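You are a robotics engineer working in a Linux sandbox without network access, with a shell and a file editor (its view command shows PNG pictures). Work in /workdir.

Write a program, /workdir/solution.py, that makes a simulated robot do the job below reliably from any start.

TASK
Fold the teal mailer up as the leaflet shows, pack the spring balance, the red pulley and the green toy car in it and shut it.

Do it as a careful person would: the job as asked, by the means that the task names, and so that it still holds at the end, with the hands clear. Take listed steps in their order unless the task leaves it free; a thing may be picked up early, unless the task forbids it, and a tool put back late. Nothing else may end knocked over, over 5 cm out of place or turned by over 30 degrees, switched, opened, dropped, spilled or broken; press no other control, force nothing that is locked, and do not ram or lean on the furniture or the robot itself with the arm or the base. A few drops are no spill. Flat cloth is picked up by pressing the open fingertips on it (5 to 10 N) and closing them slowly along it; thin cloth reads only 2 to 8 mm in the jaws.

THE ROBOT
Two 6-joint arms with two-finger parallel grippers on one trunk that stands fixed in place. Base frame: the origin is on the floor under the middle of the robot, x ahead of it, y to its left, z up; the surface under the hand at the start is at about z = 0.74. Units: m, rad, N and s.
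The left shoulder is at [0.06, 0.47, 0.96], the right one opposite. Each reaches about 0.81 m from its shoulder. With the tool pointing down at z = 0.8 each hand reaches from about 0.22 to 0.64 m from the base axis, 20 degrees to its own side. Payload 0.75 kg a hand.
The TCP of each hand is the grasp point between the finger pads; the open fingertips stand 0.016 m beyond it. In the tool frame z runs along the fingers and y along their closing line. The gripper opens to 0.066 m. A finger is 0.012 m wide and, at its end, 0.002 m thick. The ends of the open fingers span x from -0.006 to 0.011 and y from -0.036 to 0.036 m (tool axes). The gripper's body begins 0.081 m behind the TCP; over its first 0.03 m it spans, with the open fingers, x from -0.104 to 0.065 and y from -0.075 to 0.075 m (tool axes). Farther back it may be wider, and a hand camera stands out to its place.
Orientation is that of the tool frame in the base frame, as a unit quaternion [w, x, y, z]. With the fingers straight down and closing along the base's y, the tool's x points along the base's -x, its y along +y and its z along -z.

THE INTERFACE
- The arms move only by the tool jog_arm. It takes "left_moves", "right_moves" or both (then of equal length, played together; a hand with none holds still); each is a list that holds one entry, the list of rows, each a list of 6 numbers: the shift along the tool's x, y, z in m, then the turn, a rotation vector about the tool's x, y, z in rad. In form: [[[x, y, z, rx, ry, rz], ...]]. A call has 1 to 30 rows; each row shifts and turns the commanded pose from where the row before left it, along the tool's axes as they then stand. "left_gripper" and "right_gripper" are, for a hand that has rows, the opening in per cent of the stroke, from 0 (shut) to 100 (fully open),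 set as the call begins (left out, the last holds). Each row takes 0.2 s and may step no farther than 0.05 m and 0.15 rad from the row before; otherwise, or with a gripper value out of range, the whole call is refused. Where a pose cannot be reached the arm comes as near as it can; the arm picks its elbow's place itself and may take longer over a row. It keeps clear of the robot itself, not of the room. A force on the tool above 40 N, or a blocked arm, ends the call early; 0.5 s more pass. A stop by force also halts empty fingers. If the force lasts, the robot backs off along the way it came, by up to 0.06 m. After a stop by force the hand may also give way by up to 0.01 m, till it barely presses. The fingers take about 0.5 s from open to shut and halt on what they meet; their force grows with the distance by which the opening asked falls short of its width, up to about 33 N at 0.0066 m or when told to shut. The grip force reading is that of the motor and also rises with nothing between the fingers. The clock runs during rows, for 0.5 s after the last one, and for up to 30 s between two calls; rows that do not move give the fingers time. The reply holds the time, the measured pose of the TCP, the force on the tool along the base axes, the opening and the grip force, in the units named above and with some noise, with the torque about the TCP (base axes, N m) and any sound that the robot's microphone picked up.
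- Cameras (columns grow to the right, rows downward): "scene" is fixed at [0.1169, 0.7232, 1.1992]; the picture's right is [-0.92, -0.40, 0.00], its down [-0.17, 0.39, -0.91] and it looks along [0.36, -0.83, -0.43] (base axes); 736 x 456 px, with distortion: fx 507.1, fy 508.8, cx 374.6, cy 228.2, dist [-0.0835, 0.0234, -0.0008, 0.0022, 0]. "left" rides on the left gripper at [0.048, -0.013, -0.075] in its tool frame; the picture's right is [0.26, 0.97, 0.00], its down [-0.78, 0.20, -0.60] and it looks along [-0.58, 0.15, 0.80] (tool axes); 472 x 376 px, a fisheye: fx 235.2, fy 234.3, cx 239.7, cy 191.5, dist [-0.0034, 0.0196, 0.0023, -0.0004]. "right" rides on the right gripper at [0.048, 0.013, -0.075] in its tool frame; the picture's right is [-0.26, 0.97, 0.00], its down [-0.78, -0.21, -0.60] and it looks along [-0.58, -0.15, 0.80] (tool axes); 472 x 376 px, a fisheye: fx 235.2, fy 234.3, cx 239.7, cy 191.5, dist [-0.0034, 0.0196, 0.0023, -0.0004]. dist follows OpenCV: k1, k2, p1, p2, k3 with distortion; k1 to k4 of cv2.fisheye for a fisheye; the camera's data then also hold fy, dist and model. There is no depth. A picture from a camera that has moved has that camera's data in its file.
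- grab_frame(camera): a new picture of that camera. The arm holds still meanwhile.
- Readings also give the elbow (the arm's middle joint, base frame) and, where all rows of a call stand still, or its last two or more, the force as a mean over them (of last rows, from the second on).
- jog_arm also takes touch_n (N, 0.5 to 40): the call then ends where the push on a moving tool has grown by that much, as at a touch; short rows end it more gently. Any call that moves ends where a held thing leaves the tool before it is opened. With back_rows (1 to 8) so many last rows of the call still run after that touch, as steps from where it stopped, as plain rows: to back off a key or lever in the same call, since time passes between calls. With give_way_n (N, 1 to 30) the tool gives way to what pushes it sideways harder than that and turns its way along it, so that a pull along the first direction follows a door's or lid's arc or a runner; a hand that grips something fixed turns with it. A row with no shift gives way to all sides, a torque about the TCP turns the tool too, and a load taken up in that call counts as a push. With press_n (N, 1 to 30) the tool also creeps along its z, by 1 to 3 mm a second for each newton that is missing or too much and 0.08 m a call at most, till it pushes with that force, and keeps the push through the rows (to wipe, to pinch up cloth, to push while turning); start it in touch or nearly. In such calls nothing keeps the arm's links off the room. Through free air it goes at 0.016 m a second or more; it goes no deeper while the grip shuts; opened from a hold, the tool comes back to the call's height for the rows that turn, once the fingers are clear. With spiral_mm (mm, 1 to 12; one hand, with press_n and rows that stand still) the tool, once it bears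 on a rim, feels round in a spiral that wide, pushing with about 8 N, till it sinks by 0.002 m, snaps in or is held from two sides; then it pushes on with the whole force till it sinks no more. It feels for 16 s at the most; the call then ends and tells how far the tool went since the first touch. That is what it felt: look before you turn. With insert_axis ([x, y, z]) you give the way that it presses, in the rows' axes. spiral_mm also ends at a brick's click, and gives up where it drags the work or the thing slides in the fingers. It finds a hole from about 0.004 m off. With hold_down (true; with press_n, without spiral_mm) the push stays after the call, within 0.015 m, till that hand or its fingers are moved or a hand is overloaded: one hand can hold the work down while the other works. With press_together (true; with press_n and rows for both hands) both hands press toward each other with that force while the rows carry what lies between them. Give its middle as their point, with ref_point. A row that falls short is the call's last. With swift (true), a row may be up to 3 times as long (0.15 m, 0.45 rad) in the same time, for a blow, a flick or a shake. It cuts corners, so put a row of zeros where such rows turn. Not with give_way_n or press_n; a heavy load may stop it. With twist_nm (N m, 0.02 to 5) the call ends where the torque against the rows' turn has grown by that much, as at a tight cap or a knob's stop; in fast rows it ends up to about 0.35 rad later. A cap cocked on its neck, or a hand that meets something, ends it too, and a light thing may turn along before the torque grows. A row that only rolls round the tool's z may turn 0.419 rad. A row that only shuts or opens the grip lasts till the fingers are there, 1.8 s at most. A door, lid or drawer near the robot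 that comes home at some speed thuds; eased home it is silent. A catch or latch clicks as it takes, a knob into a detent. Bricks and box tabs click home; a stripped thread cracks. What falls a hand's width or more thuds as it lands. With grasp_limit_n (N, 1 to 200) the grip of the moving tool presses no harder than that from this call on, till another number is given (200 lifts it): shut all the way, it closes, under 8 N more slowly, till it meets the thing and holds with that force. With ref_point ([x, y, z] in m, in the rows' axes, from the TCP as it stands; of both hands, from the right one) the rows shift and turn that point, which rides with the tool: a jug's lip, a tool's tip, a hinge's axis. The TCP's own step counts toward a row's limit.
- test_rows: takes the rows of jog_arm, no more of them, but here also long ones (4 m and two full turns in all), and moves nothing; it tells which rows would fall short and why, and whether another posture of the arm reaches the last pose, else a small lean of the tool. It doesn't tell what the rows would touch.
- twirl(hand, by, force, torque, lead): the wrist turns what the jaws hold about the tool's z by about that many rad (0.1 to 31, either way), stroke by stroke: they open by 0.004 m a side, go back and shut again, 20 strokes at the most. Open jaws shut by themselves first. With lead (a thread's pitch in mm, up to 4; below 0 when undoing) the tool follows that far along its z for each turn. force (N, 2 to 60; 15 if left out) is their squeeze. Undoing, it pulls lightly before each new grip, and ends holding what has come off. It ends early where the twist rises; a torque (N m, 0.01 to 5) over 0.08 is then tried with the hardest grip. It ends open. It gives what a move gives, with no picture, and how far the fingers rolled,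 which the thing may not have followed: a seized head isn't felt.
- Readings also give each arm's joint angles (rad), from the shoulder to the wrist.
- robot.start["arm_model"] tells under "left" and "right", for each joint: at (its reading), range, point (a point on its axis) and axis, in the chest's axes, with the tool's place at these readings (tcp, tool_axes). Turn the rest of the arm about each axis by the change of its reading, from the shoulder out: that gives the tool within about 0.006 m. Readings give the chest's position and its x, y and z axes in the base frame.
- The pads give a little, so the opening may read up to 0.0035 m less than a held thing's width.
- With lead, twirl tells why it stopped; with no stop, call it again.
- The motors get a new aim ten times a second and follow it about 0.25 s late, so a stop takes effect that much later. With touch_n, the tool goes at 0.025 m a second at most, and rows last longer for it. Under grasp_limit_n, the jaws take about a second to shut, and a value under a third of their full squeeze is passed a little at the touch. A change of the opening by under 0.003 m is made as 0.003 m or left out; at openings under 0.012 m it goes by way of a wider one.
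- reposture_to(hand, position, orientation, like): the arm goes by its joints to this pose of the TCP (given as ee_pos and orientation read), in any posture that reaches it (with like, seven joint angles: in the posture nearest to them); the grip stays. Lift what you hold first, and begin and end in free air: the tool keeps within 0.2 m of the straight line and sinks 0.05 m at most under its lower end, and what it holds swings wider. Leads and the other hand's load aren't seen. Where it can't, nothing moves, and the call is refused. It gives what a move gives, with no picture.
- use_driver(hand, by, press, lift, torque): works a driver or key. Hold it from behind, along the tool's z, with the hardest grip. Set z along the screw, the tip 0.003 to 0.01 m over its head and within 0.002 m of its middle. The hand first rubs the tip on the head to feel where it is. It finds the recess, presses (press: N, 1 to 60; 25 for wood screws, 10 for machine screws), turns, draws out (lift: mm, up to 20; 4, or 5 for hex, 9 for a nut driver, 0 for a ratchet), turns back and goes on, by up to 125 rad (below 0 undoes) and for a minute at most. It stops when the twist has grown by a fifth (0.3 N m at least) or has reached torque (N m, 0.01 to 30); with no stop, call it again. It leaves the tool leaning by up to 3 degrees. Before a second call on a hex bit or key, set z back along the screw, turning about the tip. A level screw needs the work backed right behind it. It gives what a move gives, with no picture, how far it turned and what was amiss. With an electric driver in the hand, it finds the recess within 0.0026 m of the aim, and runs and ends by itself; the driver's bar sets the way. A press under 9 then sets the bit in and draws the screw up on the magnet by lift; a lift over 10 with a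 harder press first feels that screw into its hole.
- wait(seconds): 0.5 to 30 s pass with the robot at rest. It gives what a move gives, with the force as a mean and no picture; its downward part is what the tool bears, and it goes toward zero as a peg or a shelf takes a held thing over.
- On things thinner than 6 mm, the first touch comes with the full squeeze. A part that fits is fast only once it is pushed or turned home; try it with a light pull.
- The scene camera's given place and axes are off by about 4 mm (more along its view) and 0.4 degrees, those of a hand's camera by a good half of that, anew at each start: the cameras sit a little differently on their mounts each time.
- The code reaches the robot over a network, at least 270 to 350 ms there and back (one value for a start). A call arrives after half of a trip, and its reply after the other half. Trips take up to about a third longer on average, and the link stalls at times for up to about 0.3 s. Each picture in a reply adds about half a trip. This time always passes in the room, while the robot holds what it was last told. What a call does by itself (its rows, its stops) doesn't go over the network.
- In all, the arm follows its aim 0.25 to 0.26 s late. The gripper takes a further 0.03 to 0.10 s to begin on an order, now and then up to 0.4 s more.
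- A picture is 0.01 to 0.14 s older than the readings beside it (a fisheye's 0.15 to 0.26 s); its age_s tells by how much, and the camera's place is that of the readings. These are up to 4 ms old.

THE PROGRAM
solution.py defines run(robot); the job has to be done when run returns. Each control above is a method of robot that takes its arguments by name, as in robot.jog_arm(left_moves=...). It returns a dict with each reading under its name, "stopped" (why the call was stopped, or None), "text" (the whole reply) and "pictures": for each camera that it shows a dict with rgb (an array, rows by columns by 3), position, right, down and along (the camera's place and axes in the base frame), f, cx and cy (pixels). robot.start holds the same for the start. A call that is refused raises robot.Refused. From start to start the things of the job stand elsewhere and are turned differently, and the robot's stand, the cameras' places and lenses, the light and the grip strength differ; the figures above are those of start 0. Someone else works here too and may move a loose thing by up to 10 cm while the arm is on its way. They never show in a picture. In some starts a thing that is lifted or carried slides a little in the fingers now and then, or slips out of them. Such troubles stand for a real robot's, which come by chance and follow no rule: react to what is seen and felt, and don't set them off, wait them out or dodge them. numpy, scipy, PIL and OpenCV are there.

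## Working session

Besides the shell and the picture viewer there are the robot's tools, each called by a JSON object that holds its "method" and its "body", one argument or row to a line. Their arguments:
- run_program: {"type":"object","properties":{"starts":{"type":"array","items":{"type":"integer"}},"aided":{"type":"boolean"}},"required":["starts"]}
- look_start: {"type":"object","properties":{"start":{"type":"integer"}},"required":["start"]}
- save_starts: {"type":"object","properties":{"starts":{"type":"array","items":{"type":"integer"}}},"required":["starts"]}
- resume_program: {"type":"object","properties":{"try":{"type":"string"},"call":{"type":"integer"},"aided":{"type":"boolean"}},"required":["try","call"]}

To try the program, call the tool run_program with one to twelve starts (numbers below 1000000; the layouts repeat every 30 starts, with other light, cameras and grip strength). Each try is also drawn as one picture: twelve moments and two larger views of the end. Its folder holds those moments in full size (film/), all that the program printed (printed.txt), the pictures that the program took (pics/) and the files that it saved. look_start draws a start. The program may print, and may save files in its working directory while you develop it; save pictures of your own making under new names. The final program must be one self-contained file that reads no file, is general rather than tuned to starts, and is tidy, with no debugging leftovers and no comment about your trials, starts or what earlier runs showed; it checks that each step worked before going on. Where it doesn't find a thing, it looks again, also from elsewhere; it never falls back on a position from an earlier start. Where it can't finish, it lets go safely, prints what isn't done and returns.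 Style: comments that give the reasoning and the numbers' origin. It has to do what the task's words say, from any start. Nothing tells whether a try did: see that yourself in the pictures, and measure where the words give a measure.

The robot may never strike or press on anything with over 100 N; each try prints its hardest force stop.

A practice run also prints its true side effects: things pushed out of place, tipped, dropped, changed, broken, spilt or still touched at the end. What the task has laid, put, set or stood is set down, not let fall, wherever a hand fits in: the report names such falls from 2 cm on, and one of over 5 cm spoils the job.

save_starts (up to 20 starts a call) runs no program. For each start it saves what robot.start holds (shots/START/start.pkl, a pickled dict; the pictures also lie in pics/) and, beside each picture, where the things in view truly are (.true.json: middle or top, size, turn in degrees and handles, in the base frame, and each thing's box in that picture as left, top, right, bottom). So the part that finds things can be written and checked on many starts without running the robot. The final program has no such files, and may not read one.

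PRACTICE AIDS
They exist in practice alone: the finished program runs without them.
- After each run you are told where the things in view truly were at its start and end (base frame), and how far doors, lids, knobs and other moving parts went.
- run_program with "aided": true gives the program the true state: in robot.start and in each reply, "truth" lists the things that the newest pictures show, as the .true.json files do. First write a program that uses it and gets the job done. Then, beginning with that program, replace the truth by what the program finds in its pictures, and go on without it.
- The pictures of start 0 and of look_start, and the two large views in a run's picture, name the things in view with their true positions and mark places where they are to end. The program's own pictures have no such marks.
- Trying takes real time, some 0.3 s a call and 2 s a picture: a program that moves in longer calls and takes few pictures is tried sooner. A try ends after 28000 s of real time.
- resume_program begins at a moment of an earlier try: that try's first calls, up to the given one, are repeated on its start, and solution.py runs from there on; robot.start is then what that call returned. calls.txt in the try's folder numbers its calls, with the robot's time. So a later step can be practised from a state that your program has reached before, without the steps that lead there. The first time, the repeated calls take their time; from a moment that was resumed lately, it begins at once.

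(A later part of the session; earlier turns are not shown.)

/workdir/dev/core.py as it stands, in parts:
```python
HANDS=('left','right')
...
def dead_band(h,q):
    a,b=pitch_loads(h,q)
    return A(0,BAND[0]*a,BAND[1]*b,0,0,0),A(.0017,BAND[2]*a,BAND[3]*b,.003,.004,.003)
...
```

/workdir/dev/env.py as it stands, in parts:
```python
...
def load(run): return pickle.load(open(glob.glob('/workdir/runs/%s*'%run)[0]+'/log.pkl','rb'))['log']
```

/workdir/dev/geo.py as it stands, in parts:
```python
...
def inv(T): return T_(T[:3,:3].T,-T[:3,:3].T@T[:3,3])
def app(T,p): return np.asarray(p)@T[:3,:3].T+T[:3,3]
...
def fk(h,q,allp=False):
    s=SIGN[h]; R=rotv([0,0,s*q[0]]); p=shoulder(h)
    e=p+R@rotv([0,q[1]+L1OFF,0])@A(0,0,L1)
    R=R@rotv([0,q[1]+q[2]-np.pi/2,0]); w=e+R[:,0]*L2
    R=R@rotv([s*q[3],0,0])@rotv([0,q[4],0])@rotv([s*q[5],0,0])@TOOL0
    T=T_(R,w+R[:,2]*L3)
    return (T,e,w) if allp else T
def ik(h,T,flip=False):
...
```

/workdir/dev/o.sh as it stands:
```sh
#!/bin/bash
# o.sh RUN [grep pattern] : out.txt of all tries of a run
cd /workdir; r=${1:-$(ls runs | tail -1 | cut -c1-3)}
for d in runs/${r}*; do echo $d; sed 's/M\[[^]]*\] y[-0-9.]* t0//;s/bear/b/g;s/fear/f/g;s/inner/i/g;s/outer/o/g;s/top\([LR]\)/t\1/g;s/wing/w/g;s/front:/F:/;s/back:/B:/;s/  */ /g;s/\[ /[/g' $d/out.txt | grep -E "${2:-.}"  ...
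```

```bash
cd /workdir; cat > /tmp/c2.py <<'E'
exec(open('/workdir/dev/env.py').read())
import re
for d in sorted(glob.glob('/workdir/runs/0[56][0789]*'))[-22:]:
    if not os.path.exists(d+'/out.txt'): continue
    ns=[(int(l.split()[0]),l) for l in open(d+'/out.txt') if re.match(r'\d+ +! stopped',l)]
    if not ns: continue
    L=[r for r in pickle.load(open(d+'/log.pkl','rb'))['log'] if 'arms' in r]
    def resid(r,h):
        x=r['arms'][h]; c,w=dead_band(h,x['q']); qc=ik(h,x['cmd']); return (fk(h,x['q']-c+x['side']*w)[:3,3]-x['cmd'][:3,3])*1e3
    for n,l in ns[:2]:
        hs='left' if 'left hand' in l else 'right'
        print(os.path.basename(d),n,hs,'LEFT' if 'left the tool' in l else 'force')
        for h in HANDS:
            pre=[r for r in L if r['n']<n][-1]; x=pre['arms'][h]
            fb=[r for r in L if r['n']<n and r['tag']=='_' and h in r['hands'] and app(inv(r['M'])@r['arms'][h]['true'],(0,0,0))[2]>.1][-3:]
            fa=[r for r in L if r['n']>n and r['tag'] in('_','away','retreat') and h in r['hands'] and app(inv(r['M'])@r['arms'][h]['true'],(0,0,0))[2]>.1][:3]
            if fb and fa: print('   ',h,'cmd-read before',np.round((x['cmd'][:3,3]-fk(h,x['q'])[:3,3])*1e3),'resid before',np.round(np.mean([resid(r,h) for r in fb],0)),'after',np.round(np.mean([resid(r,h) for r in fa],0)))
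E
python3 /tmp/c2.py; grep -h -m1 "stopped" runs/060_start18/out.txt; sed -n '379,386p' runs/060_start18/calls.txt
```

```text
058_start14 108 left force
    left cmd-read before [-0.  2. -3.] resid before [0. 0. 2.] after [-1.  0.  5.]
    right cmd-read before [ -8.  -9. -16.] resid before [-0.  0.  2.] after [ 2.  1. 10.]
058_start14 136 left force
    left cmd-read before [  2. -18.   1.] resid before [-1. -0.  4.] after [0. 2. 5.]
    right cmd-read before [-11. -14. -24.] resid before [ 2.  1. 10.] after [ 0.  1. 10.]
058_start18 133 left force
    left cmd-read before [ 5. -2. -1.] resid before [-0. -0.  0.] after [-0. -1.  3.]
    right cmd-read before [ -7. -12. -21.] resid before [1. 1. 0.] after [ 3. -0. 13.]
058_start18 160 left force
    left cmd-read before [-2.  2. -4.] resid before [-2. -1.  2.] after [ 1. -0.  3.]
    right cmd-read before [-10. -15. -28.] resid before [ 2.  0. 13.] after [ 2. -0. 13.]
058_start7 48 left force
    left cmd-read before [ 2.  0. -5.] resid before [ 2.  1. -1.] after [1. 0. 4.]
059_start14 165 left force
    left cmd-read before [-0. -0. -2.] resid before [-0.  1.  3.] after [ 1. -0.  7.]
    right cmd-read before [-3. -3.  0.] resid before [1. 1. 0.] after [-0.  1. 13.]
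059_start18 179 left force
    left cmd-read before [ 2. -1. -1.] resid before [0. 0. 1.] after [2. 3. 4.]
    right cmd-read before [-2. -1. -0.] resid before [ 2. -1.  0.] after [ 1.  0. 12.]
059_start18 244 left force
    left cmd-read before [-4. -2. -5.] resid before [2. 3. 4.] after [ 0. -1.  5.]
    right cmd-read before [1. 1. 1.] resid before [ 1.  1. 13.] after [ 2.  1. 13.]
059_start26 164 left force
    left cmd-read before [ 1. -3.  2.] resid before [ 1. -0.  1.] after [0. 2. 6.]
    right cmd-read before [-3.  2. -1.] resid before [ 0. -1.  2.] after [1. 2. 9.]
059_start26 301 right force
    left cmd-read before [ -7.  14. -22.] resid before [-0.  2.  5.] after [ 0. -1.  7.]
    right cmd-read before [-61.  27. -23.] resid before [ 1. -0.  9.] after [ 2. -3. 19.]
059_start5 187 left force
    left cmd-read before [ 3. -2.  2.] resid before [ 0. -0.  2.] after [-1.  5.  7.]
    right cmd-read before [-2.  1. -1.] resid before [-1.  0.  2.] after [ 1. -0.  9.]
059_start7 158 left force
    left cmd-read before [ 3. -6.  1.] resid before [2. 1. 2.] after [0. 1. 7.]
    right cmd-read before [-3.  2.  0.] resid before [ 1. -1.  2.] after [1. 1. 8.]
059_start7 191 left force
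    left cmd-read before [ 7. -5. -2.] resid before [ 1. -0.  5.] after [1. 2. 6.]
    right cmd-read before [-5. -3. -4.] resid before [1. 1. 8.] after [3. 0. 8.]
059_start9 371 right LEFT
    left cmd-read before [-1.  3.  0.] resid before [-1. -1.  1.] after [ 1. -1.  6.]
    right cmd-read before [3. 4. 2.] resid before [-2. -1.  3.] after [ 0.  3. 12.]
060_start18 381 right LEFT
    left cmd-read before [ -7.   9. -10.] resid before [ 1. -1.  0.] after [ 2. -1.  6.]
    right cmd-read before [1. 3. 7.] resid before [ 0.  1. -0.] after [ 2.  4. 14.]
060_start7 448 left LEFT
    left cmd-read before [ 2. -1.  1.] resid before [ 2. -1.  2.] after [ 2. -2.  8.]
    right cmd-read before [ -5. -13. -21.] resid before [-2.  2. -1.] after [ 2.  1. 13.]
060_start9 687 right LEFT
    left cmd-read before [1. 1. 9.] resid before [ 1. -1.  1.] after [ 2. -0.  7.]
    right cmd-read before [ 2.  2. -0.] resid before [0. 0. 3.] after [1. 2. 7.]
381    ! stopped in row 3 (right hand): the held thing left the tool; the commanded pose is now the measured one
379 873.9 s jog_arm
380 875.3 s jog_arm
381 877.2 s jog_arm
382 878.9 s jog_arm
383 880.4 s jog_arm
384 882.3 s jog_arm
385 884.2 s jog_arm
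386 885.5 s jog_arm
```

```bash
cd /workdir
S='s/[bf][LR]:\(8[4-9]\|9[0-3]\) //g;s/B:[89][0-9] //;s/F:[89][0-9] //;s/[iot][RL]:[89][0-9] *//g'; for s in 14 8; do W=220 dev/o.sh 060_start$s . | sed "$S" | awk '/state sideL/{f=1} f' | cut -c1-130 | head -$([ $s = 14 ] && echo 78 || echo 0); done
```

```text
499 == state sideL
501 at r at[-20.3 -86.8 47.3] e[-0.3 -2. 1.3] F[-2 -4 1] g35.8 
503 pinch r at[-19. -84.3 46.5] e[1. 0.5 0.5] F[2 7 -1] g8.6 
504 hold r at[-20.7 -85.5 45.6] e[-0.7 -0.7 -0.4] F[2 3 10] g8.6 
506 OBS held 691/709 moved -1 -6 0.4 ERR 0.8 -3.4 0.4
512 pinch l at[58.9 59. 188.9] e[-1.2 -1. -0.2] F[-2 1 1] g1.9 lid:-3 tuck:2
513 tuck l at[35.4 58.7 159.9] e[-1.5 -1.3 2.2] F[-3 0 6] g1.9 tuck:109
514 back l at[41.3 58.9 179. ] e[1.3 -1.1 0.3] F[-1 1 0] g1.9 tuck:58
516 out l at[20.5 114.1 194.8] e[1.5 -0.3 1.8] F[3 -1 -3] g29.8 tuck:55
520 OBS tuck 705/725 moved 1 -1 -0.7 ERR 0.7 -3.2 0.3 tuck:52/55
523 pinch l at[57.8 115.3 125.2] e[-0.7 -0.4 -0.2] F[-1 1 7] g1.9 lid:-3 
524 w l at[20.7 83.7 127.4] e[0.7 0.2 0.6] F[-4 6 3] g1.9 tuck:55 wL:81
526 back l at[31.9 103.4 127.1] e[1.2 -0.9 0.7] F[1 0 4] g1.9 wL:46
528 out l at[16.8 121.1 165.1] e[1.5 0. -0. ] F[4 -1 -1] g29.8 tuck:55 wL:46
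532 OBS wL 736/754 moved 1 -1 -0.6 ERR 0.6 -3.5 0.1 wL:44/46
537 in l at[57.4 104. 119.1] e[3.4 1. 1.1] F[-4 2 1] g43.8 wL:47
538 in l at[52.1 93.4 118.5] e[3.1 3.4 0.5] F[4 1 -3] g43.8 M[.345, .068, .742] y-1.0 t1 wL:64
539 in l at[54.1 82. 118.9] e[7.1 6. 0.9] F[-4 4 2] g43.8 M[.345, .068, .743] y-1.0 t1 wL:89
540 in l at[50.7 63. 118.7] e[1.7 2. 0.7] F[-4 2 2] g44.2 M[.345, .068, .743] y-1.0 t1 lid:-3 tuck:55 wL:125
541 in l at[53.7 49.5 119.2] e[1.7 1.5 1.2] F[-4 3 2] g44.2 M[.346, .068, .743] y-1.0 t1 lid:-3 tuck:55 wL:142
542 shut l at[52.2 48.3 118.1] e[0.2 0.3 0.1] F[0 0 2] g30.1 lid:-5 tuck:55 wL:147
543 flat l at[51.2 48.3 117.4] e[-0.8 0.3 -0.6] F[2 -1 0] g18.6 lid:-4 tuck:55 wL:155
545 dwelt l at[52.5 47.5 119.1] e[0.5 -0.5 1.1] F[-5 2 2] g18.2 lid:-4 tuck:55 wL:158
546 open l at[46.4 54.5 117.5] e[1.4 -0.5 -0.5] F[4 -2 -4] g46.4 tuck:55 wL:131
547 off l at[45.2 135. 118.2] e[0.2 0. 0.2] F[3 -1 -4] g46.1 wL:93
555 OBS crease wL 1142/1159 moved -0 4 1.3 wL:94/93 /85
558 at l at[-17.9 87. 46. ] e[2.1 2.2 -0. ] F[-2 2 2] g35.8 tuck:55 wL:93
561 pinch l at[-19.8 84.6 46.1] e[0.2 -0.2 0.1] F[1 -4 1] g8.6 tuck:55 wL:93
562 hold l at[-19.8 84.6 45.9] e[0.2 -0.2 -0.1] F[0 1 13] g8.6 tuck:55 wL:93
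564 OBS held 574/601 moved -1 0 -0.2 /85
569 pinch r at[57.3 -117.3 123.9] e[-0.8 -1.6 -1.5] F[-4 -4 0] g1.9 lid:-2 wL:93
570 w r at[17. -81.8 127.5] e[-3. 1.6 0.7] F[-3 -5 -1] g1.9 tuck:55 wL:93 wR:79
572 back r at[29.6 -103.3 126. ] e[-1.2 1. -0.4] F[3 4 0] g1.9 tuck:55 wL:93 wR:46
574 out r at[15.2 -122.7 163.7] e[-0. -1.6 -1.4] F[4 4 -2] g29.8 tuck:55 wL:93 wR:46
578 OBS wR 600/620 moved 2 1 1.1 /85 wR:45/46
583 in r at[54.3 -102.6 118.1] e[0.3 0.4 0.1] F[-3 -3 3] g43.8 wL:93 wR:46
584 in r at[53.4 -91.6 117.7] e[4.4 -1.6 -0.3] F[-3 -5 2] g43.8 wL:93 wR:58
585 in r at[56. -82.3 117.5] e[9. -6.3 -0.5] F[-3 -5 2] g43.8 M[.346, .07, .743] y1.0 t1 lid:3 wL:93 wR:73
586 in r at[66.9 -73.3 118. ] e[17.9 -12.3 -0. ] F[-1 -8 3] g43.5 M[.346, .07, .745] y1.0 t2 lid:8 wL:93 wR:48
587 in r at[75. -68. 115.4] e[23. -20. -2.6] F[-3 -13 3] g43.8 M[.348, .071, .748] y2.0 t4 lid:5 wL:93 wR:46
588 shut r at[68. -59.5 117.4] e[16. -11.5 -0.6] F[-2 -8 2] g29.4 M[.348, .072, .746] y2.0 t3 lid:7 wL:93 wR:46
589 flat r at[64.8 -56.5 118.5] e[12.8 -8.5 0.5] F[-2 -6 2] g18.2 M[.348, .072, .745] y2.0 t3 lid:5 tuck:55 wL:93 wR:46
591 dwelt r at[63.2 -56.5 116.3] e[11.2 -8.5 -1.7] F[7 2 -4] g17.9 M[.347, .073, .744] y2.0 t2 lid:6 tuck:55 wL:93 wR:46
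592 open r at[57.6 -64.3 115.7] e[12.6 -9.3 -2.3] F[8 3 -5] g45.4 M[.339, .069, .744] y-3.0 t2 lid:11 wL:93 wR:46
593 off r at[43.3 -135.2 115.5] e[-1.7 -0.2 -2.5] F[5 2 -4] g46.1 wL:93 wR:46
602 OBS crease wR 1143/1155 moved -3 -2 -1.6 /85 wR:45/46
604 at l at[-21. 82.9 46.7] e[-1. -1.9 0.7] F[-2 3 1] g35.5 tuck:55 wL:93 wR:46
607 pinch l at[-20.3 82.2 46.2] e[-0.3 -2.6 0.2] F[0 -1 1] g8.6 tuck:55 wL:93 wR:46
608 hold l at[-21.1 83.7 45.7] e[-1.1 -1.1 -0.3] F[1 -2 9] g8.6 tuck:55 wL:93 wR:46
610 OBS held 561/591 moved -4 0 -0.7 /85
613 in r at[55.4 -103.1 117.1] e[1.4 -0.1 -0.9] F[-5 -3 2] g44.2 wL:93 wR:46
614 in r at[53.7 -92.4 117.1] e[4.7 -2.4 -0.9] F[-3 -4 3] g43.8 wL:93 wR:56
615 in r at[56.6 -82.5 115.8] e[9.6 -6.5 -2.2] F[-3 -6 2] g43.8 M[.34, .068, .743] y-1.0 t1 lid:3 wL:93 wR:71
616 in r at[68.9 -72.5 116.5] e[19.9 -11.5 -1.5] F[-2 -8 2] g43.8 M[.341, .069, .745] y.0 t2 lid:8 wL:93 wR:49
617 in r at[74.6 -62.7 115.7] e[22.6 -14.7 -2.3] F[0 -9 2] g43.5 M[.342, .07, .747] y.0 t3 lid:8 wL:93 wR:46
618 shut r at[68.9 -59.5 115.7] e[16.9 -11.5 -2.3] F[8 2 -5] g29.1 M[.342, .07, .746] y.0 t3 lid:7 tuck:55 wL:93 wR:46
619 flat r at[63.7 -57.3 116.8] e[11.7 -9.3 -1.2] F[6 0 -4] g17.9 M[.342, .07, .745] y.0 t3 lid:7 tuck:55 wL:93 wR:46
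621 dwelt r at[63.4 -54.6 118.6] e[11.4 -6.6 0.6] F[-2 -7 4] g17.9 M[.341, .07, .746] y-1.0 t3 lid:6 tuck:55 wL:93 wR:46
622 open r at[58.7 -62.4 116.4] e[13.7 -7.4 -1.6] F[8 4 -4] g45.4 M[.333, .067, .745] y-5.0 t2 lid:12 tuck:55 wL:93 wR:46
623 off r at[44.9 -133.8 119.1] e[-0.1 1.2 1.1] F[3 3 -3] g45.8 wL:93 wR:46
632 OBS crease wR 1151/1174 moved 2 1 0.1 /85 wR:44/46
635 at l at[-20.5 87.5 46.3] e[-0.5 2.7 0.3] F[-1 3 2] g35.5 tuck:55 wL:93 wR:46
637 pinch l at[-20.3 84.4 46. ] e[-0.3 -0.4 0. ] F[1 -3 0] g8.6 tuck:55 wL:93 wR:46
638 hold l at[-20. 84.9 46. ] e[-0. 0.1 -0. ] F[0 1 10] g8.6 tuck:55 wL:93 wR:46
640 OBS held 595/625 moved -0 2 0.0 /85
644 in r at[55. -103.2 117.4] e[1. -0.2 -0.6] F[-4 -3 2] g43.8 wL:93 wR:46
645 in r at[54.4 -92.3 117.1] e[5.4 -2.3 -0.9] F[-3 -4 2] g43.8 wL:93 wR:55
646 in r at[57.9 -82.6 116.4] e[10.9 -6.6 -1.6] F[-3 -6 2] g43.8 M[.342, .07, .743] y-1.0 t1 lid:4 wL:93 wR:68
647 in r at[68.9 -73.3 115.8] e[19.9 -12.3 -2.2] F[-3 -9 3] g43.5 M[.343, .071, .745] y-1.0 t2 lid:7 wL:93 wR:48
648 in r at[76.7 -65.9 114.2] e[24.7 -17.9 -3.8] F[-3 -13 2] g43.5 M[.346, .072, .749] y1.0 t5 lid:5 wL:93 wR:47
649 shut r at[69.4 -58.7 117.7] e[17.4 -10.7 -0.3] F[2 -3 -5] g30.1 M[.344, .072, .747] y.0 t4 lid:6 tuck:55 wL:93 wR:46
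650 flat r at[63.9 -55.9 119.2] e[11.9 -7.9 1.2] F[6 1 -4] g17.6 M[.344, .072, .746] y.0 t3 lid:6 tuck:55 wL:93 wR:46
652 dwelt r at[61.8 -54.1 119.7] e[9.8 -6.1 1.7] F[-2 -6 4] g17.9 M[.342, .072, .745] y-1.0 t2 lid:6 tuck:55 wL:93 wR:46
653 open r at[57.2 -61.8 117.3] e[12.2 -6.8 -0.7] F[7 4 -4] g45.4 M[.334, .07, .744] y-5.0 t1 lid:12 tuck:55 wL:93 wR:46
654 off r at[42.8 -133.7 118.4] e[-2.2 1.3 0.4] F[3 3 -5] g45.8 wL:93 wR:46
663 OBS crease wR 1144/1160 moved 0 -1 -0.9 /85 wR:45/46
Error work:845 < flaps:880 < stages:966 < main:978 < run:942 <run_path>.Stuck: crease wR
```

```bash
cd /workdir; S='s/[bf][LR]:\(8[4-9]\|9[0-3]\) //g;s/B:[89][0-9] //;s/F:[89][0-9] //;s/[iotw][RL]:[89][0-9] *//g'; W=220 dev/o.sh 060_start8 . | sed "$S" | awk '/state wings/{f=1} f' | grep -v ' pic ' | cut -c1-125; for s in 9 26; do W=220 dev/o.sh 060_start$s . | sed "$S" | awk '/state flaps/{f=1} f' | grep -v ' pic ' | grep -E 'OBS|grip|lifted|stopp|setb|down|hold|bear|touch|heard|lid[0-9]|Error' | cut -c1-125; done
```

```text
686 grip r at[-1.6 -410.4 28. ] e[-1.6 0.5 -0. ] F[-3 -1 2] g28.5 lid:-31 tuck:42 
687 ! stopped in row 3 (right hand): the held thing left the tool; the commanded pose is now the measured one
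689 lifted r at[0.7 -409.4 94. ] e[0.7 1.6 1. ] F[1 1 -3] g0.0 lid:-31 tuck:42 
697 down r at[21.2 -24.5 18.4] e[1.2 1.5 2.7] F[-2 -6 2] g0.0 lid:-31 
706 OBS green toy car 1077/1090 moved 0 0 0.1
718 grip r at[88.7 -300.2 27.8] e[0. 0.2 -0.2] F[-3 -2 3] g23.2 
720 lifted r at[88.4 -300.2 91.8] e[-0.3 0.2 -1.2] F[1 -1 -3] g23.2 
728 down r at[26.1 25.5 13.6] e[2.2 0.5 -0.5] F[-2 -7 2] g23.2 lid:-31 
738 OBS red pulley 1076/1092 moved -0 -0 -0.0
750 grip r at[35.2 -351.3 28.5] e[-0.8 -0.6 0.5] F[-3 -3 2] g18.9 tuck:42 
752 lifted r at[34.1 -350.3 92.2] e[-2. 0.3 -0.8] F[0 1 -4] g18.9 tuck:42 
760 down r at[-11.1 1.1 12.4] e[-0.1 1.1 1.4] F[0 0 6] g18.9 lid:-31 
770 OBS spring balance 1079/1091 moved -0 0 -0.0
778 touch right 3.0 -1.0 12
781 OBS held 706/714 moved 1 -2 0.2 ERR 0.7 -3.3 0.1
784 lid0 l at[67.5 -21.7 155.6] e[3. -1.7 6.1] F[7 -5 1] g0.0 lid:-5 tuck:55 
785 lid30 l at[17.3 -21.8 143.7] e[2.6 -1.8 4.2] F[6 -3 0] g0.0 lid:24 tuck:54 
786 lid50 l at[-5.5 -21.1 126.7] e[4.4 -1.1 5.4] F[6 -4 2] g0.0 lid:42 tuck:54 
792 OBS sw 617/629 moved -0 -0 -0.0 ERR 0.7 -3.7 0.1 lid:9/9 tuck:51/54
814 lid78 l at[-40.6 2.5 76. ] e[3.5 2.5 -0.9] F[-2 4 2] g56.4 lid:77 tuck:100 
815 lid84 l at[-41.6 2.3 71.8] e[3.6 2.3 -1.6] F[-3 5 2] g56.4 lid:84 tuck:95 
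816 lid90 l at[-41.6 2.4 67.2] e[3.7 2.4 -0.6] F[-3 5 4] g56.4 lid:91 tuck:89 
827 OBS shut 791/799 moved -2 2 -0.6 lid:92/92 tuck:86/88
651 grip r at[196.4 -286.1 27.5] e[-0.7 1.1 -0.5] F[-1 0 -3] g28.7 lid:-30 tuck:41 
653 lifted r at[198.9 -286.5 93.3] e[1.8 0.6 0.3] F[0 -1 -3] g28.7 lid:-30 tuck:41 
662 down r at[18.5 -27.3 13. ] e[-1.4 -1.3 -2.8] F[-1 0 1] g28.7 lid:-30 
671 OBS green toy car 1145/1173 moved 0 -0 -0.0
683 grip r at[331.1 -237.7 27.9] e[-0. 0.3 -0.1] F[-5 -3 0] g23.2 lid:-30 tuck:41 
685 lifted r at[331.8 -238.7 94. ] e[0.7 -0.7 1. ] F[0 1 -3] g23.2 lid:-30 tuck:41 
694 down r at[25.4 30.4 16.4] e[1.5 5.4 2.3] F[0 -6 2] g23.2 lid:-30 
704 OBS red pulley 1139/1170 moved -0 0 -0.1
716 grip r at[262.4 -253.7 28.5] e[2.3 0.2 0.5] F[-3 -4 1] g18.8 lid:-30 tuck:41 
718 lifted r at[261.5 -251.4 95.1] e[1.4 2.5 2.1] F[0 0 -3] g18.8 lid:-30 tuck:41 
726 down r at[-10. -1.2 9.5] e[1. -1.2 -1.5] F[0 1 1] g18.8 lid:-30 
736 OBS spring balance 1134/1162 moved -0 0 0.0
745 touch right 3.0 -1.1 8
748 OBS held 769/789 moved 1 -2 0.2 ERR 0.7 -2.6 -0.2
748 setback sw out of reach
757 OBS sw 1162/1186 moved -1 2 -0.1 lid:-33/-30 tuck:45/41
766 touch right 3.0 -1.2 10
769 OBS held 773/794 moved 1 -1 0.2 ERR 0.5 -2.0 -0.1
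769 setback sw out of reach
778 OBS sw 1154/1182 moved -1 2 -0.1 lid:-33/-30 tuck:45/41
786 touch right 3.0 -1.2 10
789 OBS held 775/794 moved 1 -2 0.2
789 setback sw out of reach
798 OBS sw 1157/1184 moved -1 1 -0.1 lid:-33/-30 tuck:45/41
Error work:845 < shut:906 < stages:966 < main:978 < run:942 <run_path>.Stuck: sw
```

View /workdir/runs/060_start8/film.png

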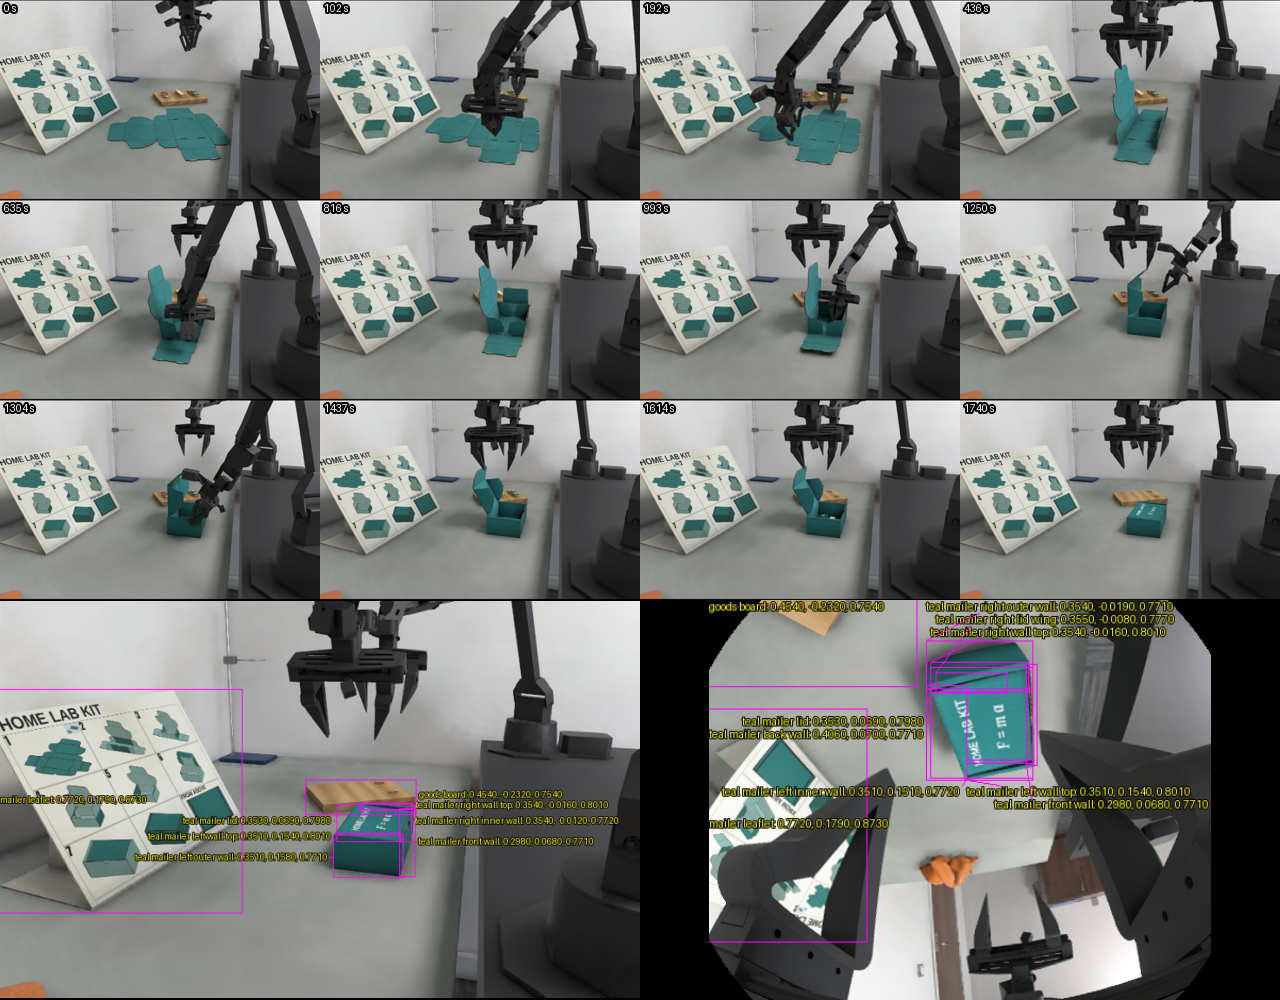

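```bash
cd /workdir && cat dev/parts.txt && wc -l dev/*.py
```

```text
geo.py model.py core.py track.py find.py ex.py plan.py job.py
    10 dev/a.py
    15 dev/b.py
    19 dev/band.py
     7 dev/c.py
    52 dev/chk.py
   123 dev/core.py
    68 dev/dbg.py
    30 dev/dry.py
    11 dev/e1.py
     2 dev/e2.py
    19 dev/e3.py
    34 dev/env.py
   209 dev/ex.py
   241 dev/ex_old.py
   186 dev/ex_v1.py
    48 dev/fake.py
    92 dev/find.py
    78 dev/geo.py
   161 dev/job.py
   109 dev/job_v1.py
     8 dev/jq.py
    47 dev/lib0.py
    12 dev/mk.py
    95 dev/model.py
    10 dev/mont.py
    45 dev/plan.py
    11 dev/t1.py
   105 dev/track.py
    31 dev/tt.py
  1878 total
```

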